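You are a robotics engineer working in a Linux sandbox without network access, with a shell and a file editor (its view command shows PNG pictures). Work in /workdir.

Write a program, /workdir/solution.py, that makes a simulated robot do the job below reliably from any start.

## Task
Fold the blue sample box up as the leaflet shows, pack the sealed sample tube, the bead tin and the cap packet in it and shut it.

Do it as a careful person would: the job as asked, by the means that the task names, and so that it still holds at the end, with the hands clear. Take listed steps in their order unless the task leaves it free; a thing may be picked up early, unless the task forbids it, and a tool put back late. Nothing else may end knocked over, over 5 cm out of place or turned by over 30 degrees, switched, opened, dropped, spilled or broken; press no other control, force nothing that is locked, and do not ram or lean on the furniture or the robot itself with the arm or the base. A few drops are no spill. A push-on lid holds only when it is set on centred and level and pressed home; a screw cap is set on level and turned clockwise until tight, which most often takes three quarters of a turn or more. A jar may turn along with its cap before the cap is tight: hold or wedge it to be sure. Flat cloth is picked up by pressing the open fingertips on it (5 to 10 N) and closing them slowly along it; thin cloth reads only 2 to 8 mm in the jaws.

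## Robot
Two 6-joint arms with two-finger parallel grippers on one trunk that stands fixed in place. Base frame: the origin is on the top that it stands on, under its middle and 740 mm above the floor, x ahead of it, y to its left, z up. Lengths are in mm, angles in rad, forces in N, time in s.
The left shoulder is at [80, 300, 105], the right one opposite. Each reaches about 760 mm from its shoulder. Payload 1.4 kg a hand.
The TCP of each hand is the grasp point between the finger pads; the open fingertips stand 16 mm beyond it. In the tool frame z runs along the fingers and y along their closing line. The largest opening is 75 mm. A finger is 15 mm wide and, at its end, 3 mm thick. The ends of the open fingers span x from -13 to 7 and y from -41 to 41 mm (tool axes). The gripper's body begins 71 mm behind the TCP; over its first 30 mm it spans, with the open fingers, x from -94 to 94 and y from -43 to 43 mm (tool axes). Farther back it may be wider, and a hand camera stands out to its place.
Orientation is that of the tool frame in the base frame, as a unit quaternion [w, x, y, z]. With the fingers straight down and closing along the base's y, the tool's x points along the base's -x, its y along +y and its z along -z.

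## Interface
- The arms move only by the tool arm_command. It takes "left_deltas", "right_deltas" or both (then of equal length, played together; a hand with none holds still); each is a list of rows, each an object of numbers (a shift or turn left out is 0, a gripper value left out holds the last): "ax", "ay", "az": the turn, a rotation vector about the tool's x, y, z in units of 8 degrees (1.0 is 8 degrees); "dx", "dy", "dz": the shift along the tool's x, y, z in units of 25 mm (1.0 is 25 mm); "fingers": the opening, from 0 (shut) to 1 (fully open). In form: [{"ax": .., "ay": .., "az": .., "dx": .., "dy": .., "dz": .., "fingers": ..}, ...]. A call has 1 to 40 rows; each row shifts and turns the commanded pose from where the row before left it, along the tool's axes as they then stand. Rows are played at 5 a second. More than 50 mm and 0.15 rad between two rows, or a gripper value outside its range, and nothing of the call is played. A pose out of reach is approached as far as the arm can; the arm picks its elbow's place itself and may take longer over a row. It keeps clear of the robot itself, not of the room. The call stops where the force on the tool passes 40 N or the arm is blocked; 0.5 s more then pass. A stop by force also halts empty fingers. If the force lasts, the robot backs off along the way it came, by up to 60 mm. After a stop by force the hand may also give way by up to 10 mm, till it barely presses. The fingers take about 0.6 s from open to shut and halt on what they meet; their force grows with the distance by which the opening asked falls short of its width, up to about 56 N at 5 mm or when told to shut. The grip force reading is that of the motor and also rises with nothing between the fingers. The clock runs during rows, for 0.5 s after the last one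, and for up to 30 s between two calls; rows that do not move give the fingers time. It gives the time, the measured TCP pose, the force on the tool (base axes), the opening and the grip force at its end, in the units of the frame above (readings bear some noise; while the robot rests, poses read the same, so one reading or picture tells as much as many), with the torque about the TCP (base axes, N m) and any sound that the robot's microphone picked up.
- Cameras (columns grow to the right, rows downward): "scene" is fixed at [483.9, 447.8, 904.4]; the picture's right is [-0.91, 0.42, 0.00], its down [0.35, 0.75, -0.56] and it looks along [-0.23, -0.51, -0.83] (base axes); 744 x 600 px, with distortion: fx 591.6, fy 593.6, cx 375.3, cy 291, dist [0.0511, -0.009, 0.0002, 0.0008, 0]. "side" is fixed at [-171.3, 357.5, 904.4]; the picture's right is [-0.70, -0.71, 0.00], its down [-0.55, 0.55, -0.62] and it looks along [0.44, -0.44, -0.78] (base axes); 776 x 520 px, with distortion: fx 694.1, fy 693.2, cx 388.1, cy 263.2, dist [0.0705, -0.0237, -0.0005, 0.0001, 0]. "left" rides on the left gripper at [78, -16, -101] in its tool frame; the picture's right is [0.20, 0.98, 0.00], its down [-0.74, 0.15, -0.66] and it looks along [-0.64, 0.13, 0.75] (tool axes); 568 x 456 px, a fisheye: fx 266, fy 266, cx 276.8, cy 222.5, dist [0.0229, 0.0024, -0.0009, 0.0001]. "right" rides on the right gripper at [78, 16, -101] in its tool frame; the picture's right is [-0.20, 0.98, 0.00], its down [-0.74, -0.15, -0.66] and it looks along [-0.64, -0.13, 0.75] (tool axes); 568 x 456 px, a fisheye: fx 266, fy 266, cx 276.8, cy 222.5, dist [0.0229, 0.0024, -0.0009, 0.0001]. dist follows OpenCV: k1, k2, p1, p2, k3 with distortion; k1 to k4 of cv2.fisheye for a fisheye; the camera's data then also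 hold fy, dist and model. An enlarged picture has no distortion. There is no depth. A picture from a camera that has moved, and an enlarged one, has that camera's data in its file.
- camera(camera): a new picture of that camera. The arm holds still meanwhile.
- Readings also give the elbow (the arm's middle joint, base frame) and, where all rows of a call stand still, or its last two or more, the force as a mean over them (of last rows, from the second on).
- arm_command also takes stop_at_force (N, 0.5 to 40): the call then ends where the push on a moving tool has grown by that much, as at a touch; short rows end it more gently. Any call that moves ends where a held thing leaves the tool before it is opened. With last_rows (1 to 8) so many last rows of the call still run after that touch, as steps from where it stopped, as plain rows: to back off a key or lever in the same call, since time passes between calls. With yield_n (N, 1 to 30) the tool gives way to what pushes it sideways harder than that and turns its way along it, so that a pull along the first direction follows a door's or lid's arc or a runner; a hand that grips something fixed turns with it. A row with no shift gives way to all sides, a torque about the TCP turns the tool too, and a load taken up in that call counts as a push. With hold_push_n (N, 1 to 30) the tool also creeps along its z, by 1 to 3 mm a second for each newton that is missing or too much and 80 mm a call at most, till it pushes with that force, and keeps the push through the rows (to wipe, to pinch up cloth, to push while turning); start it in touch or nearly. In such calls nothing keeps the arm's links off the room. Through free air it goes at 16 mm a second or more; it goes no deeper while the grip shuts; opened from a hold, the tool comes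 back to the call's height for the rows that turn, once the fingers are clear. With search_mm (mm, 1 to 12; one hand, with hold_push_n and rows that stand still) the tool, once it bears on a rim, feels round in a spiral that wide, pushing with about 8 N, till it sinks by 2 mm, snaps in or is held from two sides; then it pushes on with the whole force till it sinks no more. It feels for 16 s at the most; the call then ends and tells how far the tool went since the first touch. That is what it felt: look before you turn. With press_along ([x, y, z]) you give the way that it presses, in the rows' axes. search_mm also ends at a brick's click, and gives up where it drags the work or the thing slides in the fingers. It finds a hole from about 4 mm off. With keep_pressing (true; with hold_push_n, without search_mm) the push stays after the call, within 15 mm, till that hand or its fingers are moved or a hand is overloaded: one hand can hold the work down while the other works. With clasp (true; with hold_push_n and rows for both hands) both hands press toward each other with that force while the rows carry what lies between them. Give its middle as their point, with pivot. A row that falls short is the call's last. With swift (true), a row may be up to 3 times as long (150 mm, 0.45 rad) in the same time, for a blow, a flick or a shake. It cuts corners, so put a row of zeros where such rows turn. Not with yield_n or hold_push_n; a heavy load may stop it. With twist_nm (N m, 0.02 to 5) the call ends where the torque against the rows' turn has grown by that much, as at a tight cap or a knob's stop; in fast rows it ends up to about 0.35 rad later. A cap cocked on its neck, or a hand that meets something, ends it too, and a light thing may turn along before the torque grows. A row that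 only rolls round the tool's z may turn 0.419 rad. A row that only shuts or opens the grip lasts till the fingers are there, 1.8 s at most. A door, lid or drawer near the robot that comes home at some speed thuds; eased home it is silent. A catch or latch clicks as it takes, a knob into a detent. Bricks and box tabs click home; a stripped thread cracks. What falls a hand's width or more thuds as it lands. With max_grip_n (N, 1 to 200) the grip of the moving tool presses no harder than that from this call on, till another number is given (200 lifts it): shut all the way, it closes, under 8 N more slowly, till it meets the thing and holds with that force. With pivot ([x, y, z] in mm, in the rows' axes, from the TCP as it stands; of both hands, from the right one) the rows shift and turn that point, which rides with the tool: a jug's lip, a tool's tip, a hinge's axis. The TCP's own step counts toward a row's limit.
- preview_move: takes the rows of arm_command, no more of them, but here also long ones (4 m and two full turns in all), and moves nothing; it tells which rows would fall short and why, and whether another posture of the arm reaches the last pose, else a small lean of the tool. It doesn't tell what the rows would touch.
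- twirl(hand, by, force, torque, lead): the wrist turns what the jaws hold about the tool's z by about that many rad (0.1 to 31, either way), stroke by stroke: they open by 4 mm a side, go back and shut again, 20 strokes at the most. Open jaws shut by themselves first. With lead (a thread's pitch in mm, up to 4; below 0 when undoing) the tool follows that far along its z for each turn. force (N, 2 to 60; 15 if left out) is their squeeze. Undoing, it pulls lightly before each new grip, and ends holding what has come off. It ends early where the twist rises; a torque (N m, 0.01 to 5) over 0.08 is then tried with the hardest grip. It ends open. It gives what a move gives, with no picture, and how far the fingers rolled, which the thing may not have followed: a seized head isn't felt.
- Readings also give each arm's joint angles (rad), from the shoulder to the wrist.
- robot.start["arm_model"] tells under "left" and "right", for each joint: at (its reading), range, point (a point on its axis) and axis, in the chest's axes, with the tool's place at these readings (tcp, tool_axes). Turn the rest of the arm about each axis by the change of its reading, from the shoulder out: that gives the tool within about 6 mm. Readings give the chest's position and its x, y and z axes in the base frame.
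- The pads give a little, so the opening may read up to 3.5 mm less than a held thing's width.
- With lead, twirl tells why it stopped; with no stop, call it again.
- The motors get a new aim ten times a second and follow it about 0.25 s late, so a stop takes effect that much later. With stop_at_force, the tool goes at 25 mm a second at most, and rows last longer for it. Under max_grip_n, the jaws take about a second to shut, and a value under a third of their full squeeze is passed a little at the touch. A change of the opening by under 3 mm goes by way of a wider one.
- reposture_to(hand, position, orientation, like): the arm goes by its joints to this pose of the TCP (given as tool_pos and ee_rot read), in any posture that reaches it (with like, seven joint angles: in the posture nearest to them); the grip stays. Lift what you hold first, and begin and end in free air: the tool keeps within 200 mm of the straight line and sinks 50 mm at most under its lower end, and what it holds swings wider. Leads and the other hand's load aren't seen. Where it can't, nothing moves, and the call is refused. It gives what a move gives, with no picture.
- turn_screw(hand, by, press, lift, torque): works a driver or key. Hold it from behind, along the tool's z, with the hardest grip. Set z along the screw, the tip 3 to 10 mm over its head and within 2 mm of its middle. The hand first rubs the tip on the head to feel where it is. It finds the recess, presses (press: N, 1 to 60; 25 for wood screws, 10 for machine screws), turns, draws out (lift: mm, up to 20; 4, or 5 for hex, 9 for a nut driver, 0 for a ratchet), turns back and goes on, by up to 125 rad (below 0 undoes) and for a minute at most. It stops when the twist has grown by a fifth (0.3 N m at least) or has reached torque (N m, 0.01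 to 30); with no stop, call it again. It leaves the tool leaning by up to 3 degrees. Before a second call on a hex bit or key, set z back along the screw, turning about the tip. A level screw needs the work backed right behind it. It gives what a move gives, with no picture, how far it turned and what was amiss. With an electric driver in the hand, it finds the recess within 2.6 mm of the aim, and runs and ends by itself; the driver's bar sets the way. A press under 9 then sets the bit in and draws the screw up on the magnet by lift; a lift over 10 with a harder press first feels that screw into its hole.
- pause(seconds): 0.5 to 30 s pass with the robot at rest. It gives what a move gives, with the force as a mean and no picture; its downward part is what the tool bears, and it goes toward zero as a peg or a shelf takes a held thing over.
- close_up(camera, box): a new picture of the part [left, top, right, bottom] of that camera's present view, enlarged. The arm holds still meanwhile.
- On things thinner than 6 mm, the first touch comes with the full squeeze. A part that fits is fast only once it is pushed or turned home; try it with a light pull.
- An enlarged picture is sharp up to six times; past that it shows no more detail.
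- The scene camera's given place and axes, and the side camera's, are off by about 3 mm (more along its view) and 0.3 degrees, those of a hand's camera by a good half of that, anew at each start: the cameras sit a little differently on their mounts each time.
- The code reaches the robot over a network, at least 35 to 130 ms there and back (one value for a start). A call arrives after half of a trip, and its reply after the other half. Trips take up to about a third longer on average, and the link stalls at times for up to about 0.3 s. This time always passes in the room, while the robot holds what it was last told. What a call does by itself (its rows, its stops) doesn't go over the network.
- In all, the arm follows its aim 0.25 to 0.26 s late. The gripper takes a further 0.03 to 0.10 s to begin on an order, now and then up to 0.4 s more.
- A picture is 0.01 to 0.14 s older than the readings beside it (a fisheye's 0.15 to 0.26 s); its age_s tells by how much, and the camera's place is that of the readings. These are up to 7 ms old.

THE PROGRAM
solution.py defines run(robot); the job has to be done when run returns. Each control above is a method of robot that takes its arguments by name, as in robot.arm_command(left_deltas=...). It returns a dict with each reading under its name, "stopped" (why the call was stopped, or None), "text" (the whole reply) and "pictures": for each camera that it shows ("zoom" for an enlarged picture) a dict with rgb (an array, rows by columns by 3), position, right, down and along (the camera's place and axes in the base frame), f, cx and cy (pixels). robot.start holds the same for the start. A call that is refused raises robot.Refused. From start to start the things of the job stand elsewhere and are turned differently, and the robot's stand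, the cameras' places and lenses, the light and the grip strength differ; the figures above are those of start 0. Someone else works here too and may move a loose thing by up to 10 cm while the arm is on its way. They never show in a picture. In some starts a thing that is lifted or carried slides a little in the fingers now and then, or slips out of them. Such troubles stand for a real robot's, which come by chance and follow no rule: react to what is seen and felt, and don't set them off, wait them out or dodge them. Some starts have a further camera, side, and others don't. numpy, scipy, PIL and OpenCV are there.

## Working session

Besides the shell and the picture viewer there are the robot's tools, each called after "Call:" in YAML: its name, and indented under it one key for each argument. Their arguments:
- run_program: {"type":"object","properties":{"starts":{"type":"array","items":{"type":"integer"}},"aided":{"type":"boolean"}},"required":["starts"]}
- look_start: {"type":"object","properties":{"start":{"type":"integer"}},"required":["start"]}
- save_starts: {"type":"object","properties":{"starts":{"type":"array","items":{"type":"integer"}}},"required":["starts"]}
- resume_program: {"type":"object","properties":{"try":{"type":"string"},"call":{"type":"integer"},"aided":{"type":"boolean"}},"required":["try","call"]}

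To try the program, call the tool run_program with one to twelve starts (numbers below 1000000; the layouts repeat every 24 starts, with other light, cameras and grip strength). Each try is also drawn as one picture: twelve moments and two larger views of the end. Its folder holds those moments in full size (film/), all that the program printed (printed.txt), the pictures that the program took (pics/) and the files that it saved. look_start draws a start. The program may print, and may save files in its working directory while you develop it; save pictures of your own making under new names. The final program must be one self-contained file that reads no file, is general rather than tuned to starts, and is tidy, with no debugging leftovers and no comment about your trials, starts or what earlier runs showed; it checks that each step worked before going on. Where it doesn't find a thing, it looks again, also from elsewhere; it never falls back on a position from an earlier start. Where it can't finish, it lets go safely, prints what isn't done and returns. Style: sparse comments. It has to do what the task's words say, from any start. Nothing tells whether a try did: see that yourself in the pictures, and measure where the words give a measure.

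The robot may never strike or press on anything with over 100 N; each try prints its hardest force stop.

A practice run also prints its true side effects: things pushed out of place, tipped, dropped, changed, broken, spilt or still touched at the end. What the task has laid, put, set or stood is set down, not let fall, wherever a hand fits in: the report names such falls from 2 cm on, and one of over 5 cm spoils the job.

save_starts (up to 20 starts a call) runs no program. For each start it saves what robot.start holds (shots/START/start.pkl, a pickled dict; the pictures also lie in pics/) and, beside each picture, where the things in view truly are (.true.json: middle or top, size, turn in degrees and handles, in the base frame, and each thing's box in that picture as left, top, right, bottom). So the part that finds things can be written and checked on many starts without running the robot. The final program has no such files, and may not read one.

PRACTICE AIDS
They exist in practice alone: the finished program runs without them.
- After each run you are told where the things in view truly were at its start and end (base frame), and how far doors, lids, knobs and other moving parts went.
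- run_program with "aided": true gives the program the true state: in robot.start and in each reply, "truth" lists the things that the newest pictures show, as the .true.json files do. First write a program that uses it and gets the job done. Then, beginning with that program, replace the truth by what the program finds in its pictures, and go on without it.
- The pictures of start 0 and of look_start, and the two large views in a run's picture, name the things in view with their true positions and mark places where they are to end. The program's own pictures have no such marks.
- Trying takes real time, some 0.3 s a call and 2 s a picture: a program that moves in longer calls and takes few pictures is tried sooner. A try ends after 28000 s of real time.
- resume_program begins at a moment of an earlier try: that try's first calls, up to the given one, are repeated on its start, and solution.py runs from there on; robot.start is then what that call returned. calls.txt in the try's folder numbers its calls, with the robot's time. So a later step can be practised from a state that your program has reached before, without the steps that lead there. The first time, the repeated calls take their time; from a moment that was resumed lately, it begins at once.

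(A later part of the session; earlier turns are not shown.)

```bash
cd /workdir; cat src/a_kin.py; cat src/d_rig.py
```

```text
"""Folds the blue sample box, packs the tube, the tin and the packet, and shuts it."""
import re
from contextlib import suppress
from itertools import product
from typing import NamedTuple

import cv2
import numpy as np
from scipy.ndimage import map_coordinates
from scipy.spatial import ConvexHull, cKDTree
from scipy.spatial.transform import Rotation

X, Y, Z = np.eye(3)
DOWN = np.diag([-1.0, 1.0, -1.0])


class Trouble(Exception):
    """A step that could not be done."""


class Bump(Trouble):
    """A move was stopped by the force on the hand."""


class Slip(Trouble):
    """What was carried has left the fingers."""


def vec(*v):
    return np.array(v, float)


def unit(v):
    return v / np.linalg.norm(v, axis=-1, keepdims=True)


def exp(w):
    return cv2.Rodrigues(np.asarray(w, float))[0]


def log(R):
    return Rotation.from_matrix(R).as_rotvec()


def turn(axis, degrees):
    return exp(axis * np.radians(degrees))


def from_quat(q):
    return Rotation.from_quat([q[1], q[2], q[3], q[0]]).as_matrix()


def wrap(degrees):
    return (degrees + 180) % 360 - 180


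def sind(a):
    return np.sin(np.radians(a))


def cosd(a):
    return np.cos(np.radians(a))


# ---------------------------------------------------------------- the arms

SIGN = {"left": 1, "right": -1}
FOOT = {hand: vec(60, 300 * s, 105) for hand, s in SIGN.items()}
KEEP_OUT = [(vec(73, 0, -109), 93), (vec(-31, 0, -75), 131), (vec(-28, 0, -251), 91)]
UPPER, FORE, BEND, WRIST = 264.0, 252.23, 0.2402, 74.0
WRIST_TO_TIP = vec(44.0, 0, 182.3)
TIP = 16.0
JOINT_LOW = vec(-2.583, -1.536, 0.035, -1.536, -1.536, -2.059)
JOINT_HIGH = vec(2.583, 2.059, 3.054, 1.536, 1.536, 2.059)
SAG = vec(0, 0.08, 0.05, 0.65, 0.5, 0)
GIVE = (1 / vec(220, 240, 240, 19, 16, 9) + np.radians(SAG)) / 1000
FULL = 75.0


class Pose(NamedTuple):
    """Place and axes of the fingertips, their opening, and the force and moment that they exert."""
    p: np.ndarray
    R: np.ndarray
    opening: float
    load: np.ndarray = np.zeros(6)

    def shifted(self, by):
        return self._replace(p=self.p + by)

    def opened(self, opening):
        return self._replace(opening=opening)

    def placed(self, R, t):
        return Pose(R @ self.p + t, R @ self.R, self.opening, np.r_[R @ self.load[:3], R @ self.load[3:]])

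    def pushing(self, force, at=None):
        return self._replace(load=np.r_[force, np.cross((self.p if at is None else at) - self.p, force)])


def chain(hand, q):
    """Joint points, joint axes, and the place and axes of the fingertips."""
    yaw = exp(Z * q[0])
    pitch = q[1:4].sum()
    points = [FOOT[hand], FOOT[hand] + 20 * yaw[:, 0]]
    for length, a in ((UPPER, q[1]), (FORE, q[1] + q[2] - BEND), (WRIST, pitch)):
        points.append(points[-1] + length * (yaw @ vec(np.sin(a), 0, np.cos(a))))
    wrist = yaw @ exp(Y * pitch)
    R = wrist @ exp(X * q[4]) @ exp(Z * q[5])
    axes = [Z, yaw[:, 1], yaw[:, 1], yaw[:, 1], wrist[:, 0], R[:, 2]]
    return np.array(points + points[-1:]), np.array(axes), points[-1] + R @ WRIST_TO_TIP, R


def joints_for(hand, p, R):
    """Joint angles for fingertip poses, and how far they are inside their limits."""
    w = p - R @ WRIST_TO_TIP - FOOT[hand]
    yaw = np.arctan2(w[..., 1], w[..., 0])
    c, s = np.cos(yaw)[..., None], np.sin(yaw)[..., None]
    ahead, across = c * R[..., 0, :] + s * R[..., 1, :], c * R[..., 1, :] - s * R[..., 0, :]
    pitch = np.arctan2(ahead[..., 2], R[..., 2, 2]) % (2 * np.pi)
    x, z = np.hypot(w[..., 0], w[..., 1]) - 20 - WRIST * np.sin(pitch), w[..., 2] - WRIST * np.cos(pitch)
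    stretch = (x * x + z * z - UPPER ** 2 - FORE ** 2) / (2 * UPPER * FORE)
    elbow = np.arccos(np.clip(stretch, -1, 1))
    lift = np.arctan2(x, z) - np.arctan2(FORE * np.sin(elbow), UPPER + FORE * np.cos(elbow))
    q = np.stack([yaw, lift, elbow + BEND, pitch - lift - elbow - BEND,
                  -np.arcsin(np.clip(across[..., 2], -1, 1)), np.arctan2(across[..., 0], across[..., 1])], -1)
    return q, np.minimum(np.minimum(q - JOINT_LOW, JOINT_HIGH - q).min(-1), 2 * (1 - stretch))


def ease(hand, p, R):
    """How comfortably fingertip poses are reached: inside the joints' limits, clear of the arm's foot and the mast."""
    q, margin = joints_for(hand, p, R)
    margin = np.minimum(margin, 1.35 + SIGN[hand] * q[..., 0])
    for middle, radius in KEEP_OUT:
        at = p + R @ middle
        x, y, z = np.moveaxis(at - FOOT[hand], -1, 0)
        nearest = np.minimum(np.sqrt(x * x + y * y + np.maximum(z, 0) ** 2) - 20, np.hypot(at[..., 0], at[..., 1]) - 25)
        margin = np.minimum(margin, (nearest - radius) / 200)
    return margin


def feasible(hand, pose):
    """The same place without a load, the axes turned as far as the joints' limits demand."""
    R = pose.R
    for _ in range(4):
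        R = chain(hand, np.clip(joints_for(hand, pose.p, R)[0], JOINT_LOW + 0.08, JOINT_HIGH - 0.08))[3]
    return Pose(pose.p, R, pose.opening)


def leaning(hand, pose):
    """The pose to command so that the soft joints exert the pose's load."""
    if not pose.load.any():
        return pose
    q = joints_for(hand, pose.p, pose.R)[0]
    points, axes, tip, _ = chain(hand, q)
    torque = (axes * (np.cross(tip - points, pose.load[:3]) + pose.load[3:])).sum(1)
    return Pose(*chain(hand, q + torque * GIVE)[2:], pose.opening)


def weight_torques(hand, q):
    points, axes, _, R = chain(hand, q)
    masses = ((1.47, points[1:3].mean(0), 2), (0.98, points[2:4].mean(0), 3),
              (0.87, points[4], 5), (0.6, points[4] + R @ vec(10, 0, 70), 6))
    torque = np.zeros(6)
    for kg, at, count in masses:
        d, a = at - points[:count], axes[:count]
        torque[:count] += 0.00981 * kg * (d[:, 0] * a[:, 1] - d[:, 1] * a[:, 0])
    return torque


class Solid:
    """A convex body, given by its corners."""

    def __init__(self, corners):
        hull = ConvexHull(corners)
        self.corners = np.asarray(corners, float)[hull.vertices]
        self.planes = np.unique(hull.equations.round(5), axis=0)

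    def hides(self, eye, points, margin=0.0):
        a = self.planes[:, :3] @ eye + self.planes[:, 3] - margin
        b = points @ self.planes[:, :3].T + self.planes[:, 3] - margin
        t = a / np.where(np.abs(a - b) < 1e-9, 1e-9, a - b)
        enter = np.where((a > 0) & (b <= 0), t, 0).max(1)
        leave = np.where((a <= 0) & (b > 0), t, 1).min(1)
        return (enter < leave) & ~((a > 0) & (b > 0)).any(1)

    def distance(self, points):
        return (points @ self.planes[:, :3].T + self.planes[:, 3]).max(1)


def block(x, y, z):
    return Solid([(a, b, c) for a in x for b in y for c in z])


def finger_slab(side, *levels):
    return Solid([(x, side * y, z) for z, back, thick in levels for x in (back, 6) for y in (0, thick)])


FINGER = {s: [finger_slab(s, (0, -5, 2), (-26, -30, 7.5)), finger_slab(s, (-26, -30, 7.5), (-50, -55, 19)),
              finger_slab(s, (-50, -55, 19), (-66, -94, 27), (-80, -94, 27))] for s in (1, -1)}
PALM = [block((-94, 6), (-47, 47), (-103, -80)), block((-94, -14), (-30, 30), (-210, -103))]
LENS = {h: block((62, 94), (-16 * s - 16, -16 * s + 16), (-133, -101)) for h, s in SIGN.items()}
UNDERSIDE = np.array([(x, y, max(x, -66)) for x in (0, -30, -60, -94) for y in (-40, 0, 40)] + [(78, 0, -101)], float)


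def gripper_points(pose):
    """Points on the fingers, the palm and the camera."""
    points = [(x, s * (pose.opening / 2 + y), -h) for s in (1, -1) for h in range(0, 67, 6)
              for x in np.linspace(-5 - h, 6, 2 + h // 9) for y in (0, np.interp(h, (0, 26, 50, 66), (2, 7.5, 19, 27)))]
    points += [(x, y, -h) for x in (-94, -60, -25, 6) for y in (-47, 0, 47) for h in (80, 103)]
    return np.array(points + [(94, -32, -101), (94, 32, -101)]) @ pose.R.T + pose.p


def gripper_parts(hand, p, R, opening):
    parts = [(solid, p + R[:, 1] * s * opening / 2, R) for s in (1, -1) for solid in FINGER[s]]
    return parts + [(solid, p, R) for solid in PALM + [LENS[hand]]]


# ---------------------------------------------------------------- moving and looking

def tool(pointing, camera_side):
    z = unit(vec(*pointing))
    y = unit(np.cross(z, camera_side))
    return np.stack([np.cross(y, z), y, z], 1)


def between(a, b, t):
    return Pose(a.p + (b.p - a.p) * t, a.R @ exp(log(a.R.T @ b.R) * t), a.opening + (b.opening - a.opening) * t,
                a.load + (b.load - a.load) * t)


def aloft(pose):
    return pose.p[2] > 52 and not pose.load.any()


class Rig:
    """Moves the fingertips through true poses and keeps the belief up to date."""

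    def __init__(self, robot):
        self.robot, self.belief, self.reply = robot, Belief(), robot.start
        self.cameras = {n: robot.start["pictures"][n] for n in ("scene", "side") if n in robot.start["pictures"]}
        self.told = {h: self.read(h) for h in SIGN}
        self.moved, self.adrift, self.clicked = set(), set(), False
        self.barred = {h: [] for h in SIGN}

    def read(self, hand):
        R = from_quat(self.reply[hand + "_ee_rot"])
        return Pose(vec(*self.reply[hand + "_tool_pos"]) + TIP * R[:, 2], R, self.reply[hand + "_opening"])

    def truly(self, hand, pose):
        return Pose(*self.belief.true_chain(hand, pose.p, pose.R)[2:], pose.opening, pose.load)

    def actual(self, hand):
        return self.truly(hand, self.read(hand))

    def aim(self, hand):
        return self.truly(hand, self.told[hand])

    def force(self, hand):
        return vec(*self.reply[hand + "_force"])

    def ease(self, hand, p, R):
        """As ease, but also shuns the poses where this arm has fallen short."""
        margin = ease(hand, p, R)
        for pose in self.barred[hand]:
            apart = np.linalg.norm(p - pose.p, axis=-1) / 200 + np.linalg.norm(R - pose.R, axis=(-2, -1)) / 4
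            margin = np.minimum(margin, apart - 0.12)
        return margin

    def path(self, hand, goals, speed=220.0, start=None):
        """One pose for each row, from the present aim through the goals."""
        poses, last = [], start or self.aim(hand)
        for goal in goals:
            if goal.p[2] > 50 and not goal.load.any() and joints_for(hand, goal.p, goal.R)[1] < 0.06:
                goal = feasible(hand, goal)
            swing = np.linalg.norm(log(last.R.T @ goal.R))
            told_swing = np.linalg.norm(log(leaning(hand, last).R.T @ leaning(hand, goal).R))
            count = max(1, int(np.ceil(max(np.linalg.norm(goal.p - last.p) * 5 / speed,
                                           swing / min(0.125, speed / 500), told_swing / 0.135,
                                           np.abs(goal.load - last.load)[:3].max() / 8) - 1e-6)))
            poses += [between(last, goal, (k + 1) / count) for k in range(count)]
            last = goal
        return poses

    def row(self, hand, pose):
        told = Pose(*self.belief.reading_for(hand, pose.p, pose.R), pose.opening, pose.load)
        old, new = leaning(hand, self.told[hand]), leaning(hand, told)
        self.told[hand] = told
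        shift = old.R.T @ (new.p - TIP * new.R[:, 2] - old.p + TIP * old.R[:, 2]) / 25
        values = [*shift, *np.degrees(log(old.R.T @ new.R)) / 8, np.clip(pose.opening / FULL, 0, 1)]
        return dict(zip(("dx", "dy", "dz", "ax", "ay", "az", "fingers"), map(float, values)))

    def play(self, paths, carrying=False, **options):
        """Plays lists of poses, one for each hand. Card that slips out of the fingers ends it only if it is carried."""
        count = max(map(len, paths.values()))
        for first in range(0, count, 40):
            before = dict(self.told)
            rows = {hand + "_deltas": [self.row(hand, poses[min(k, len(poses) - 1)])
                                       for k in range(first, min(count, first + 40))] for hand, poses in paths.items()}
            try:
                self.reply = self.robot.arm_command(**rows, **options)
            except self.robot.Refused as refusal:
                self.told = before
                raise Trouble(str(refusal)) from None
            self.moved |= set(paths)
            stop, short = self.reply["stopped"], " ".join(re.findall(".*out of reach.*", self.reply["text"]))
            self.listen()
            if short and not stop and first + 40 >= count and all(map(self.arrived, paths, paths.values())):
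                self.adrift |= set(paths)
            elif stop or short:
                holding = {hand: self.aim(hand) for hand in SIGN if hand not in paths and self.told[hand].load.any()}
                self.adrift |= set(SIGN if stop else paths)
                for hand in self.adrift:
                    self.told[hand] = self.read(hand).opened(self.told[hand].opening)
                    if hand + " hand out of reach" in short and "other arm" not in short:
                        self.barred[hand].append(self.actual(hand))
                slip = re.search(r"row (\d+).*left the tool", stop or "")
                if carrying or not slip:
                    raise (Slip if slip else Bump if stop else Trouble)(stop or short)
                for hand, pose in holding.items():
                    self.go(hand, pose)
                done = first + int(slip[1])
                return self.play({hand: self.path(hand, poses[done:] or poses[-1:]) for hand, poses in paths.items()}, **options)
        for hand, poses in paths.items():
            # a stop leaves the arm's own aim unknown till the hand hangs free again
            astray = np.linalg.norm(self.read(hand).p - self.told[hand].p) > 4.5 and np.linalg.norm(self.force(hand)) < 4
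            if (astray or hand in self.adrift) and aloft(poses[-1]):
                self.told[hand] = self.read(hand).opened(self.told[hand].opening)
                self.adrift.discard(hand)

    def arrived(self, hand, poses):
        """In free air it does no harm to fall a little short."""
        return aloft(poses[-1]) and np.linalg.norm(self.actual(hand).p - poses[-1].p) < 14

    def swing(self, hand, goal):
        """Lets the robot find a way by its joints, for a hand that is hemmed in by the robot itself."""
        x, y, z, w = Rotation.from_matrix(goal.R).as_quat().tolist()
        with suppress(self.robot.Refused):
            self.reply = self.robot.reposture_to(hand=hand, position=(goal.p - TIP * goal.R[:, 2]).tolist(), orientation=[w, x, y, z],
                                                 like=list(self.robot.start[hand + "_joint angles"]))
            self.told[hand] = self.read(hand)
            self.moved.add(hand)

    def go(self, hand, *goals, speed=220.0, **options):
        return self.play({hand: self.path(hand, goals, speed)}, **options)

    def together(self, goals, speed):
        """Both hands go through their goals in step."""
        paths = {hand: [self.aim(hand)] for hand in goals}
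        for stage in zip(*goals.values()):
            count = max(len(self.path(hand, [goal], speed, paths[hand][-1])) for hand, goal in zip(goals, stage))
            for hand, goal in zip(goals, stage):
                paths[hand] += [between(paths[hand][-1], goal, (k + 1) / count) for k in range(count)]
        return self.play({hand: poses[1:] for hand, poses in paths.items()})

    def crossing(self, hand, goal, height, body, extra=0.0):
        """Poses that go up, over whatever of the box is in the way and down, the wrist turning as its joints allow."""
        ends = [feasible(hand, pose.shifted((max(0, height - pose.p[2]) + extra) * Z)) for pose in (self.aim(hand), goal)]
        first, last = (joints_for(hand, end.p, end.R)[0] for end in ends)
        poses = []
        for t in np.linspace(0, 1, 2 + int(np.abs(last - first).max() / 0.11)):
            p, R = chain(hand, first + (last - first) * t)[2:]
            line = between(*ends, t)
            poses.append(feasible(hand, Pose(vec(p[0], p[1], max(p[2], line.p[2])), R, line.opening)))
        card = card_points(self.belief.frames())[::2]
        points = np.vstack([pose.p + body @ pose.R.T for pose in poses])[:, None]
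        lack = np.where(np.linalg.norm(points[..., :2] - card[:, :2], axis=2) < 24, card[:, 2] + 15 - points[..., 2], 0).max()
        return self.crossing(hand, goal, height, body, lack) if lack > 3 and not extra else poses + [goal]

    def travel(self, hand, goal, height=70.0, load=None):
        """Crosses to the goal; a load is given by its corners in the tool's axes."""
        body = UNDERSIDE if load is None else np.vstack([UNDERSIDE, load])
        return self.go(hand, *self.crossing(hand, goal, height, body), speed=220 if load is None else 150, carrying=load is not None)

    def reaches(self, hand, goal):
        """Asks the robot whether the hand could come down on a pose."""
        before = self.told[hand]
        rows = [self.row(hand, pose) for pose in self.crossing(hand, goal.shifted(50 * Z), 60, UNDERSIDE)[::-3][::-1] + [goal]]
        self.told[hand] = before
        try:
            text = self.robot.preview_move(**{hand + "_deltas": rows})["text"]
        except self.robot.Refused:
            return True
        return "other arm" in text or not re.search(rf"fall short: row [\d, ]*\b{len(rows)} \(", text)

    def on_box(self, *poses):
        return [pose.placed(*self.belief.frames()["floor"]) for pose in poses]

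    def wait(self, seconds):
        self.reply = self.robot.pause(seconds=seconds)
        self.listen()

    def listen(self):
        self.clicked |= bool(re.search("heard: .*click", self.reply["text"]))

    def picture(self, camera, box=None):
        if box is None:
            pic = self.robot.camera(camera=camera)["pictures"][camera]
        else:
            pic = self.robot.close_up(camera=camera, box=[int(v) for v in box])["pictures"]["zoom"]
        for hand in self.moved:
            self.belief.assume((hand, "play"), 0, PLAY)
        self.moved = set()
        return dict(pic, camera=camera, grippers={h: self.read(h) for h in SIGN})

    def close_up(self, camera, points):
        whole = dict(self.cameras[camera], camera=camera)
        uv = project(*self.belief.view(whole), np.asarray(points))
        height, width = whole["rgb"].shape[:2]
        low, high = np.maximum(uv.min(0) - 8, 0), np.minimum(uv.max(0) + 8, [width, height])
        return self.picture(camera, [*low, *high] if (high - low).min() > 20 else None)

    def box_corners(self, names=NAMES):
        frames = self.belief.frames()
        return np.vstack([SLABS[n].corners @ frames[n][0].T + frames[n][1] for n in names])

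    def pictures(self, *cameras):
        corners = self.box_corners()
        corners = np.vstack([corners - 10, corners + 10, corners + 45 * Z])
        return [self.picture(c) if c in SIGN else self.close_up(c, corners)
                for c in cameras if c in SIGN or c in self.cameras]
```

```bash
cd /workdir; cat src/g_fold.py; cat tmp/r147.py; cat tmp/lib.py
```

```text
# ---------------------------------------------------------------- folding

ATTEMPTS = 10
STROKES = 8
REST = {hand: Pose(vec(305, 425 * s, 160), turn(Z, 27 * s) @ DOWN @ turn(Y, -15), FULL) for hand, s in SIGN.items()}


class Folder:
    """Finds the blank, moves it about the table and makes it up into a box."""

    def __init__(self, robot):
        self.rig = Rig(robot)
        self.belief = self.rig.belief
        self.near, self.far, self.site = "right", "left", None
        self.doubt, self.lying, self.outlook = {}, {}, REST["left"]

    def shape(self):
        return panel_frames((0, 0, 0), self.belief["folds"])

    def other(self, hand):
        return self.far if hand == self.near else self.near

    def move(self, hand, poses, **options):
        return self.rig.go(hand, *self.rig.on_box(*poses), **options)

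    def travel(self, hand, pose, height=70.0):
        return self.rig.travel(hand, self.rig.on_box(pose)[0], height)

    def parked(self, hand):
        return np.linalg.norm(self.rig.aim(hand).p - REST[hand].p) < 30

    def park(self, hand):
        if not self.parked(hand):
            self.rig.travel(hand, REST[hand], 100)

    def room(self, pose, apart=None):
        """How far the hand stays from the card and from the things that have been seen."""
        points, frames = gripper_points(pose), self.belief.frames()
        solids = [(SLABS[n], *frames[n]) for n in HINGES] + [(THINGS[n].body, *self.lying[n]) for n in self.lying if n != apart]
        return min(solid.distance((points - t) @ R).min() for solid, R, t in solids)

    # ------------------------------------------------------------ seeing

    def survey(self):
        rig, belief = self.rig, self.belief
        pics = [rig.picture(camera) for camera in rig.cameras]
        belief.assume("place", find_box(list(map(belief.view, pics)), belief["folds"], vec(200, 0), 330, range(-180, 180, 3)), [12, 12, 3])
        if not max([belief.update([pic], 4) for pic in pics]):
            raise Trouble("the blank is not to be seen")
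        self.near, self.far = ("left", "right") if belief["place"][1] > 0 else ("right", "left")
        pics += [rig.picture(hand) for hand in SIGN] + self.calibrate(self.far)
        self.park(self.far)
        pics += self.calibrate(self.near) + [rig.picture(camera) for camera in rig.cameras]
        self.site = Site(list(map(belief.view, pics)), rig.box_corners()[:, 0].max())

    def calibrate(self, hand):
        """Looks at the blank from several postures, which tells how the arm and its camera are off."""
        middle = vec(max(self.belief["place"][0], 250), self.belief["place"][1], 0)
        if hand == self.far:
            middle[1] = np.clip(middle[1], -150, 150)
        out = unit((middle - FOOT[hand]) * (1, 1, 0))
        distance = np.linalg.norm((middle - FOOT[hand])[:2])
        spare = max(0, distance - 400)
        pics = []
        for back, forward, sideways, roll, height in ((0, 0, 0, 0, 100), (30, 20, 25, 45, 80), (30, 10, -25, -45, 80),
                                                      (0, 5, 0, 0, 60)):
            R = turn(np.cross(out, Z), forward + min(spare / 5, 20)) @ turn(out, sideways) @ turn(Z, roll) @ tool(-Z, -out)
            with suppress(Trouble):
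                self.rig.go(hand, Pose(middle + height * Z - min(back + spare / 3, distance - 225) * out, R, FULL))
            pics.append(self.rig.picture(hand))
            self.belief.update(pics[-1:], 5)
        return pics

    def overlook(self, at):
        """Brings a hand's camera over a place on the table, from another side than just before, and returns which."""
        views = []
        for hand, side, (ahead, lean) in product(SIGN, disc(1, 0)[::2], ((-5, 0), (60, -15), (-70, 25))):
            pose = Pose(vec(*at[:2], 125) + ahead * side, tool(-Z, side) @ turn(Y, lean), FULL)
            stale = np.linalg.norm(pose.p - self.outlook.p) < 140 and pose.R[:, 1] @ self.outlook.R[:, 1] > 0.6
            if (margin := self.rig.ease(hand, pose.p, pose.R)) > 0.02:
                views.append((min(margin, 0.3) + min(self.room(pose), 25) / 50 - abs(lean) / 200 - 0.15 * stale
                              - np.linalg.norm(pose.R - self.rig.aim(hand).R) / 50, hand, pose))
        if not views:
            raise Trouble("neither hand gets a view of the place")
        _, hand, self.outlook = max(views, key=lambda view: view[0])
        self.park(self.other(hand))
        self.rig.travel(hand, self.outlook)
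        return hand

    def find_again(self, pics, moved):
        """Fits the box's place to the pictures, searching ever more widely."""
        belief, fits = self.belief, []
        x, P = belief.x.copy(), belief.P.copy()
        for stage, (spread, tries) in enumerate(((moved, 2), ((12, 12, 4), 6), ((8, 8, 3), 6))):
            belief.x, belief.P = x.copy(), P.copy()
            if stage == 2:
                pics += [self.rig.picture(camera) for camera in self.rig.cameras]
                views = [belief.view(pic) for pic in pics[-len(self.rig.cameras):]]
                belief.assume("place", find_box(views, belief["folds"], belief["place"], 140, belief["place"][2] + np.arange(-48, 49, 3)), 0)
            belief.loosen("place", spread)
            if share := belief.update(pics, tries, self.doubt):
                bare = belief.bare(pics, self.doubt)
                leap = np.linalg.norm((belief.x - x)[belief.at["place"]]) / moved[0]
                fits.append((share - 2 * bare - min(leap / 50, 0.12), belief.x, belief.P))
                if bare < 0.12 and share > 0.45:
                    return True
        _, belief.x, belief.P = max(fits, key=lambda fit: fit[0], default=(0, x, P))
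        return bool(fits)

    def look(self, cameras, moved=(3, 3, 1)):
        """Finds the box again, and the angles of the panels that are in doubt."""
        belief, pics = self.belief, self.rig.pictures(*cameras)
        for name, span in self.doubt.items():
            belief.assume(name, span[1], 0.01)
        x, P, before = belief.x.copy(), belief.P.copy(), belief["place"].copy()
        found = self.find_again(pics, moved)
        if self.doubt:
            angles = dict(zip(self.doubt, belief.scan(pics, self.doubt)))
            x[belief.at["place"]] = belief["place"]
            belief.x, belief.P = x, P
            for name, angle in angles.items():
                belief.assume(name, angle, 3)
            doubt, self.doubt = self.doubt, {}
            if not (found := self.find_again(pics, moved)):
                self.doubt = doubt
        if not found:
            raise Trouble("the box is not to be seen")
        if np.linalg.norm((belief["place"] - before) * (1, 1, 2)) > 25 + 4 * moved[0]:
            raise Trouble("the box has been moved")

    def withdraw(self, hand):
        rig = self.rig
        for _ in range(3):
            now = rig.actual(hand)
            if now.p[2] > 60 and hand not in rig.adrift:
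                return
            slack = 50 * (now.opening > rig.told[hand].opening + 1)
            loose = rig.aim(hand)._replace(load=np.zeros(6), opening=min(FULL, now.opening + slack))
            out = feasible(hand, loose.shifted(-50 * loose.R[:, 2]))
            with suppress(Trouble):
                rig.go(hand, loose, loose, out, feasible(hand, out.shifted(max(10, 75 - out.p[2]) * Z)), speed=100, max_grip_n=200)

    def stand_clear(self):
        for hand in SIGN:
            self.withdraw(hand)
        for hand in (self.far, self.near, self.far):
            with suppress(Trouble):
                self.park(hand)
        for hand in SIGN:
            if not self.parked(hand) and self.rig.actual(hand).p[2] > 95:
                self.rig.swing(hand, REST[hand])

    def persist(self, step):
        """Does a step; where it goes wrong, lets go, looks again and goes on from what it sees."""
        for attempt in range(ATTEMPTS):
            try:
                if attempt:
                    self.stand_clear()
                if attempt and self.site:
                    middle = self.rig.box_corners(["floor", *self.doubt]).mean(0)
                    self.belief.loosen("folds", 2.5 * (self.belief["folds"] > 30))
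                    self.look((self.overlook(middle), "scene", "side"), (10, 10, 4))
                return step()
            except Trouble as trouble:
                if attempt == ATTEMPTS - 1:
                    raise
                print(f"Letting go to look again: {trouble}")

    # ------------------------------------------------------------ moving the box

    def reach(self, places, plan):
        """For each place of the box, how easily the hands reach the plan's poses, which are given in the box's frame."""
        turns = Rotation.from_rotvec(np.radians(places[:, 2:]) * Z).as_matrix()
        worst = np.full(len(places), np.inf)
        for hand, poses in plan.items():
            p = np.einsum("nij,kj->nki", turns, np.array([pose.p for pose in poses])) + (places * (1, 1, 0))[:, None]
            worst = np.minimum(worst, self.rig.ease(hand, p, turns[:, None] @ np.array([pose.R for pose in poses])).min(1))
        return worst

    def station(self, plans, squared=False):
        """Brings the box to where one of the plans can be played, and returns its key; the first are liked best.

        A squared box lies with its lid away from the far arm, as the work of two hands needs it.
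        """
        upright, rank = 90 - 90 * SIGN[self.near], np.linspace(0, 1, len(plans))
        for _ in range(5):
            here, folds = self.belief["place"].copy(), self.belief["folds"]
            flat = all(self.reach(here[None], {self.near: [grip, grip.shifted(35 * Z)]})[0] < 0.05 for grip in self.grips())
            if flat:
                places = [here + (x, y, 0) for x in range(-90, 181, 15) for y in range(-120, 121, 15)]
            else:
                places = [(x, y * SIGN[self.near], upright + a) for x in range(220, 351, 13) for y in range(70, 281, 14)
                          for a in range(-45, 46, 15)]
            places = np.array([here, *places])
            askew = np.abs(wrap(places[:, 2] - upright))
            costs = (self.site.crowding(places, folds) / 6 + np.linalg.norm(places[:, :2] - here[:2], axis=1) / 150
                     + np.abs(wrap(places[:, 2] - here[2])) / 150 + np.maximum(places[:, 0] - 330, 0) / 10)
            if not flat:
                costs += askew / 60 + np.abs(places[:, 0] - 300) / 100 + squared * np.maximum(askew - 18, 0) / 4
                costs += np.abs(np.abs(places[:, 1]) - 150) / 100
            costs[0] -= 2.5
            chosen = np.union1d([0], np.argsort(costs)[:700])
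            margins = np.array([self.reach(places[chosen], plan) for plan in plans.values()])
            trespass = np.array([self.site.trespass(places[chosen], sum(map(list, plan.values()), [])) for plan in plans.values()])
            totals = costs[chosen] + trespass / 3 + 60 * np.maximum(0.07 - margins, 0) - 5 * np.minimum(margins, 0.25) + rank[:, None] / 2
            _, best = np.unravel_index(totals.argmin(), totals.shape)
            if chosen[best] == 0:
                break
            (self.drag if flat else self.carry)(places[chosen[best]])
        here = self.belief["place"][None]
        margins = np.array([self.reach(here, plan)[0] for plan in plans.values()])
        trespass = np.array([self.site.trespass(here, sum(map(list, plan.values()), []))[0] for plan in plans.values()])
        if margins.max() < -0.02:
            raise Trouble("no place was found where the hands reach the box")
        return list(plans)[np.argmax(np.minimum(margins, 0.12) + margins / 20 - rank / 30 - trespass / 200)]

    def drag(self, goal):
        """Slides the flat blank under both fingertips."""
        here = self.belief["place"].copy()
        route = np.linspace(here, goal, 4)
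        hand = self.near
        spots = [Pose(vec(x, y, CARD), tool(-Z, vec(cosd(a), sind(a), 0)), FULL)
                 for x in (-35, 0, 35) for y in (-70, -20, 30, 80, 130) for a in range(0, 360, 45)]
        spot = max(spots, key=lambda s: min(self.reach(route, {hand: [s]}).min(), 0.25) - np.linalg.norm(s.p - 45 * Y) / 1000
                   + min(self.room(self.rig.on_box(s.shifted(12 * Z))[0]), 10) / 20)
        self.travel(hand, spot.shifted(30 * Z))
        first = self.rig.on_box(spot)[0]
        shift = vec(*(goal - here)[:2], 0)
        self.rig.go(hand, first.shifted(3 * Z), first.pushing(-7 * Z), speed=70)
        self.rig.go(hand, first.shifted(shift).pushing(-7 * Z + 2.5 * unit(shift)), first.shifted(shift + 3 * Z),
                    first.shifted(shift + 60 * Z), speed=90)
        self.belief.assume("place", goal, [10, 10, 4])
        self.look((hand, "scene", "side"))

    def grips(self):
        """Ways to pinch a standing wall from above, higher up once there may be things inside."""
        height = 29 if self.lying else 22
        for side, out in zip(SIDES, (1, -1)):
            if self.belief[side] > 60:
                for flip in (1, -1):
                    for y in (-12, 8, 25):
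                        yield Pose(vec(out * 81.5, y * flip, height), turn(Y, 3 * out) @ tool(-Z, flip * Y), 0)
        if self.belief["inner"] > 80:
            for flip in (1, -1):
                yield Pose(vec(10 * flip, -65.6, height), tool(-Z, flip * X), 0)

    def carry(self, goal):
        """Pinches a wall and slides the box toward the goal, as far as the arm can follow."""
        hand, best = self.near, None
        self.park(self.far)
        grips = list(self.grips())
        for route, crowding in self.site.routes(self.belief["place"].copy(), goal, self.belief["folds"]):
            for grip in grips:
                margins = np.minimum.accumulate(self.reach(route, {hand: [grip, grip.shifted(35 * Z)]}))
                count = int((margins > 0.03).sum())
                merit = count - crowding + 4 * min(margins[max(count - 1, 0)], 0.3)
                if count > 1 and (best is None or merit > best[0]):
                    best = merit, route[:count], grip
        if best is None:
            raise Trouble("the box cannot be taken hold of")
        _, route, grip = best
        wide = 30 if self.lying else 48
        self.travel(hand, grip.shifted(40 * Z).opened(wide))
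        self.look((hand,))
        self.move(hand, [grip.opened(wide), grip.opened(26), grip.opened(14), grip, grip, grip], speed=120)
        held = [grip.placed(turn(Z, place[2]), vec(*place[:2], 0.5))
                for place in route + np.linspace(self.belief["place"] - route[0], 0, len(route))]
        loose = held[-1].opened(wide)
        self.rig.go(hand, *held, held[-1], held[-1], loose, loose, loose.shifted(45 * Z), speed=120)
        self.belief.assume("place", route[-1], [4, 4, 2])
        self.look((hand, "scene"))

    # ------------------------------------------------------------ the folds

    def stance(self, crease):
        rest = self.belief[crease.name]
        hook = LENGTH["rim"] * max(0, cosd(rest + self.belief["rim"])) if crease.name == "front" else 0
        return crease.stance(rest, hook)

    def stances(self, name, spots):
        plans = {}
        for at in spots:
            for flip in (1, -1):
                crease = Crease(name, at, flip)
                u = self.stance(crease)
                plans[name, at, flip] = {self.near: [crease.pose(u, 55, 0, FULL), crease.land(u)[1],
                                                     crease.pose(u, CARD, -33, 55), crease.pose(u, CARD, -33, 15)]}
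        return plans

    def raise_panel(self, names, spots, wanted, peak):
        """Bends the panels, stroke by stroke, till they rest at the wanted angle."""
        hand = self.near
        while left := [name for name in names if self.belief[name] < wanted]:
            self.park(self.far)
            key = self.station({key: plan for name in left for key, plan in self.stances(name, spots).items()})
            crease, here = Crease(*key), self.belief["place"].copy()
            self.travel(hand, crease.pose(self.stance(crease), 55, 0, FULL))
            self.look((hand,))
            for _ in range(STROKES):
                try:
                    self.stroke(hand, crease, peak)
                    crease.press = PRESS
                except Bump:
                    crease.press = max(crease.press - 4, 12)
                    self.withdraw(hand)
                    self.travel(hand, crease.pose(self.stance(crease), 55, 0, FULL))
                self.look((hand, "scene"), (6, 6, 2))
                plan = self.stances(crease.name, spots)[key]
                if self.belief[crease.name] >= wanted or (
                        np.linalg.norm(self.belief["place"] - here) > 12 and self.reach(self.belief["place"][None], plan)[0] < 0.08):
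                    break
            else:
                self.rig.barred[hand] += self.rig.on_box(plan[hand][1])
                raise Trouble(f"the panel {crease.name} does not stay up")

    def land(self, hand, crease, u):
        """Sets the fingertips down across the crease, again and higher or lower if they press amiss."""
        for _ in range(3):
            above, *down = crease.land(u)
            self.move(hand, [above])
            self.move(hand, down, speed=60)
            if abs(lack := crease.press - 1 - self.rig.force(hand)[2]) < 4.5:
                return
            crease.sink = np.clip(crease.sink + np.clip(lack / 2.8, -2.5, 3.5), -4, 7)

    def stroke(self, hand, crease, peak):
        """Bends a panel from its rest as far toward the peak as one grip allows."""
        rig, rest, u = self.rig, self.belief[crease.name], self.stance(crease)
        self.land(hand, crease, u)
        likely = max(min(np.interp(rest, (0, 14, 25, 42), (14, 38, 55, 83)), 0.55 * peak), min(rest + 8, 87))
        self.doubt[crease.name] = rest - 6, likely, 48 if rest < 12 else 100 if crease.name in WINGS else 89
        if rest < 42:
            # a panel that lies flat is lifted by friction on its edge alone, which takes a harder squeeze and ends soon
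            prise = rest < 5 and crease.name != "rim"
            self.move(hand, [crease.seat(u, rest).opened(0)] * 4, max_grip_n=12 if rest < 5 else 7)
            for poses in crease.lever(u, rest, 26 if prise else peak):
                # the flap holds the lid shut by springing back, so it must not be bent far over
                least = u if crease.name == "flap" and poses[-1].opening < u + 18 else 0
                self.move(hand, [pose.opened(least) for pose in poses], max_grip_n=17 if prise else 12 if rest < 11 else 9)
                if rig.read(hand).opening < poses[-1].opening - 9:
                    break
            rig.told[hand] = rig.told[hand].opened(poses[-1].opening + 3)
        else:
            poses = crease.carry(u, rest + 3, 2.6, peak)
            closing = [poses[0].opened(opening) for opening in np.arange(FULL, poses[0].opening, -6)]
            if crease.name in SIDES and peak > 120:
                # a side that is bent far over presses its ears outward
                for ear in ("fore", "hind"):
                    self.belief.assume(ear + crease.name[-1], -8, 7)
            self.move(hand, closing + poses, max_grip_n=200)
            if crease.name in WINGS:
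                self.move(hand, [poses[-1].opened(poses[-1].opening - 7)] * 3, max_grip_n=12)
        if rig.read(hand).opening > poses[-1].opening - 12 or rest > 15:
            rig.wait(3)
        self.move(hand, crease.leave(u, poses[-1].opened(rig.told[hand].opening)), speed=120, max_grip_n=200)

    def raise_sides(self):
        self.raise_panel(SIDES, (0, -20, 20, -40, 40), 80.5, 156)

    def right_sides(self):
        """Sides that have sagged would hold the ears' tips above the rim."""
        if self.belief["front"] < 30:
            self.raise_panel(SIDES, (20, 10), 73, 95)

    def hold_down(self, hand, poses):
        self.travel(hand, poses[0])
        self.look((hand,))
        self.move(hand, poses[1:2])
        self.move(hand, [poses[2], poses[3].pushing(-14 * Z)], speed=60)
        self.move(hand, [poses[3].pushing(-np.clip(14 + 0.85 * (24 - self.rig.force(hand)[2]), 9, 27) * Z)])

    def let_go(self, hand, poses):
        self.move(hand, poses[-2::-1], speed=150)

    def turn_ears(self):
        for ears, end, hand, holder in (("hind", 1, self.near, self.far), ("fore", -1, self.far, self.near)):
            if not (left := [ears + tag for tag in "+-" if self.belief[ears + tag] < 62]):
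                continue
            hold = holding_down(-100 * end, 25, FULL)
            lean = self.station({lean: {holder: [hold[0], hold[2]],
                                        hand: [pose for name in left for pose in ear_sweep(self.shape(), name, lean, -30)[::4]]}
                                 for lean in (42, 36, 27)}, squared=True)
            self.travel(hand, holding_down(100 * end, lean, 36)[0].shifted(25 * Z))
            self.hold_down(holder, hold)
            for name in left:
                self.turn_ear(hand, name, lean)
            self.let_go(holder, hold)

    def turn_ear(self, hand, name, lean):
        def sweep():
            poses = ear_sweep(self.shape(), name, lean, self.belief[name] - 22)
            return [poses[0].opened(62).shifted(lift * Z) for lift in (48, 0)] + poses

        for _ in range(3):
            self.move(hand, sweep()[:1])
            self.belief.loosen(name, 6)
            self.belief.loosen(PANELS[name][0], 4)
            self.look((hand, "scene", "side"), (2, 2, 1))
            turned, poses = 92 if name.startswith("hind") else 83, sweep()
            self.doubt[name] = -40, turned, 100
            self.move(hand, poses, speed=100)
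            self.rig.wait(3)
            back = ear_sweep(self.shape(), name, lean, 66)[::-2]
            self.move(hand, back + [back[-1].shifted(48 * Z)], speed=120)
            self.belief.loosen(PANELS[name][0], 4)
            self.look((hand, "scene"), (2, 2, 1))
            if self.belief[name] > 62:
                return self.belief.assume(name, turned, 2)
        raise Trouble(f"the ear {name} does not stay in")

    def draw_along(self, hand, poses):
        """Follows the poses no faster than the card lets the finger, pulling harder where it sticks."""
        poses, pull, last = self.rig.on_box(*poses), 0, -np.inf
        way = unit((poses[-1].p - poses[0].p) * (1, 1, 0))
        for _ in range(16):
            now = self.rig.actual(hand).p @ way
            pull = 0 if now > last + 9 else min(pull + 4 * (now < last + 4), 16)
            ahead = [pose for pose in poses if pose.p @ way > now + 6]
            goal, last = (ahead or poses[-1:])[0], now
            self.rig.go(hand, goal._replace(load=goal.load + np.r_[pull * way, 0, 0, 0]), speed=45)
            if not ahead:
                return

    def curl_front(self):
        hand, hold = self.far, holding_down(25, 42, 30)
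        for attempt in range(4):
            if self.belief["rim"] > 60 and self.belief["front"] < 29 or attempt > 1 and self.belief["rim"] > 50:
                return
            self.right_sides()
            if self.belief["front"] + self.belief["rim"] / 2 < 4:
                self.raise_panel(["rim"], (15,), 7, 42)
            plans, rest = {}, self.belief["front"]
            for crease in (Crease("front", at, flip) for at in (9, 35, -20) for flip in (1, -1)):
                start, up, *_ = front_curl(crease, rest)
                plans[crease] = {self.near: [hold[0], hold[2]], hand: [*start, up[-1]]}
            start, up, down, away = front_curl(self.station(plans, squared=True), rest)
            self.hold_down(self.near, hold)
            self.travel(hand, start[0], 90)
            self.look((hand,))
            self.doubt = {"front": (0, 17, 60), "rim": (0, 70, 94)}
            self.move(hand, start, speed=100)
            self.move(hand, up[:1], speed=35)
            self.move(hand, up[1:], speed=90)
            self.draw_along(hand, down)
            self.rig.wait(3)
            self.move(hand, away, speed=120)
            for name in (*SIDES, "fore+", "fore-"):
                self.belief.loosen(name, 5)
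            self.look((hand, self.near, "scene"))
            self.let_go(self.near, hold)
        raise Trouble("the rim does not stay bent")

    def roll_over(self):
        hand, hold = self.far, holding_down(25, 42, 30)
        self.right_sides()
        plans, rest = {}, self.belief["front"] if self.belief["front"] > 30 else min(self.belief["front"], 17)
        for crease in (Crease("front", 9, flip, lean) for lean in (0, 15, -15) for flip in (1, -1)):
            start, up, over, pinch = front_roll(crease, rest)
            plans[crease] = {self.near: [hold[0], hold[2]], hand: [*start, up[-1], over[2], pinch, pinch.shifted(50 * Z)]}
        start, up, over, pinch = front_roll(self.station(plans, squared=True), rest)
        self.hold_down(self.near, hold)
        self.travel(hand, start[0], 110)
        self.look((hand,))
        self.doubt = {"front": (5, 60, 89), "inner": (0, 50, 96)}
        self.move(hand, start, speed=100)
        self.move(hand, up, speed=70)
        self.move(hand, over, speed=60)
        # the tabs drop into their slots as the pinch eases
        for opening in (9.2, 8.4, 10):
            if not self.rig.clicked:
                self.move(hand, [pinch.opened(5)] * 2 + [pinch] * 3 + [pinch.opened(opening)] * 5)
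        self.move(hand, [pinch.opened(30)] * 2 + [pinch.opened(60)] * 2 + [pinch.opened(60).shifted(55 * Z)], speed=90)
        self.let_go(self.near, hold)

    def press_rim(self):
        """Drives tabs home that have only just entered their slots."""
        tops = [Pose(vec(0, -61.5, 47), tool(-Z, flip * Y), 60) for flip in (1, -1)]
        top = tops[self.station({k: {self.near: [top, top.shifted(35 * Z)]} for k, top in enumerate(tops)})]
        poses = [top.shifted(z * Z) for z in (35, 10, -3, 0)]
        self.park(self.far)
        self.hold_down(self.near, poses)
        self.rig.wait(1)
        self.let_go(self.near, poses)

    def roll_front(self):
        for _ in range(5):
            if not self.rig.clicked:
                (self.press_rim if self.belief["front"] > 80 else self.roll_over)()
            if self.rig.clicked or self.belief["front"] > 80:
                self.doubt = {}
                for name, angle in dict.fromkeys(("front", "fore+", "fore-", *SIDES), 89.3).items() | {("rim", 84), ("inner", 95)}:
                    self.belief.assume(name, angle, 0.7)
            if self.rig.clicked:
                return
            self.look((*SIGN, "scene", "side"))
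        raise Trouble("the tabs do not click into their slots")

    def raise_wings(self):
        self.raise_panel(WINGS, (0, 10), 85.5, 155)

    def raise_flap(self):
        self.raise_panel(["flap"], (0, -20, 20), 54, 104)

    def raise_back(self):
        hand, hold = self.near, holding_down(-5, 42, 30)
        for _ in range(3):
            if self.belief["back"] > 34:
                return
            plans = {}
            for crease in (Crease("back", 0, flip, lean) for lean in (0, 20, -20) for flip in (1, -1)):
                tip, push, away = back_lift(crease, self.belief["flap"])
                plans[crease] = {self.far: [hold[0], hold[2]], hand: [*tip[::4], *push[::2], away[-1]]}
            tip, push, away = back_lift(self.station(plans, squared=True), self.belief["flap"])
            self.travel(hand, tip[0], 90)
            self.hold_down(self.far, hold)
            self.look((hand,))
            self.doubt = {"back": (0, 42, 66), "lid": (0, 3, 42)}
            self.move(hand, tip, speed=110)
            self.move(hand, push, speed=110)
            self.rig.wait(3)
            self.move(hand, away, speed=150)
            self.let_go(self.far, hold)
            self.look((self.far, "scene", "side"))
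        raise Trouble("the back wall does not stay up")
exec(open('/workdir/tmp/lib.py').read())
sh=panel_frames((0,0,0),np.array([81. if n in SIDES else 0 for n in HINGES]))
for near,far,place in (('left','right',(319,154,0)),('right','left',(334,-210,180)),('right','left',(349,-236,165)),('right','left',(335,-205,165))):
    R,t=turn(Z,place[2]),vec(*place[:2],0); print(place)
    for lean in (42,36,27):
        for name in ('hind+','hind-'):
            ps=ear_sweep(sh,name,lean,-25); ps=[ps[0].opened(62).shifted(48*Z)]+ps
            r=[joints_for(near,p.placed(R,t).p,p.placed(R,t).R) for p in ps]; k=np.argmin([m for _,m in r])
            print('  ',lean,name,'worst',k,r[k][0],'%.2f'%r[k][1],'ease %.2f'%min(ease(near,p.placed(R,t).p,p.placed(R,t).R) for p in ps))
    for hl in (25,36):
        print('   hold',hl,[(joints_for(far,p.placed(R,t).p,p.placed(R,t).R)) for p in holding_down(-100,hl,FULL)[::2]])
import pickle
s=pickle.load(open(sorted(glob.glob('/workdir/shots/*/start.pkl'))[0],'rb'))['arm_model']['left']
print([j['range'] for j in (s['joints'] if 'joints' in s else [v for v in s.values() if isinstance(v,dict)])] if isinstance(s,dict) else s)
b=Belief()
for f in sorted(glob.glob('/workdir/runs/08[0-4]*/turn_ears.pkl'))[::3]:
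    b.x=pickle.load(open(f,'rb'))[0]
    print(f[14:26],*[b[k] for k in b.at if isinstance(k,tuple) and k[1] not in ('play','lens','mount','camera') and k[0] in SIGN and len(b[k])==6][:2])
print(list(b.at))
import glob
exec("".join(open(f).read() for f in sorted(glob.glob('/workdir/src/[a-y]_*.py'))))
import pickle, re, json, time
np.set_printoptions(precision=2, suppress=True, linewidth=200)
```

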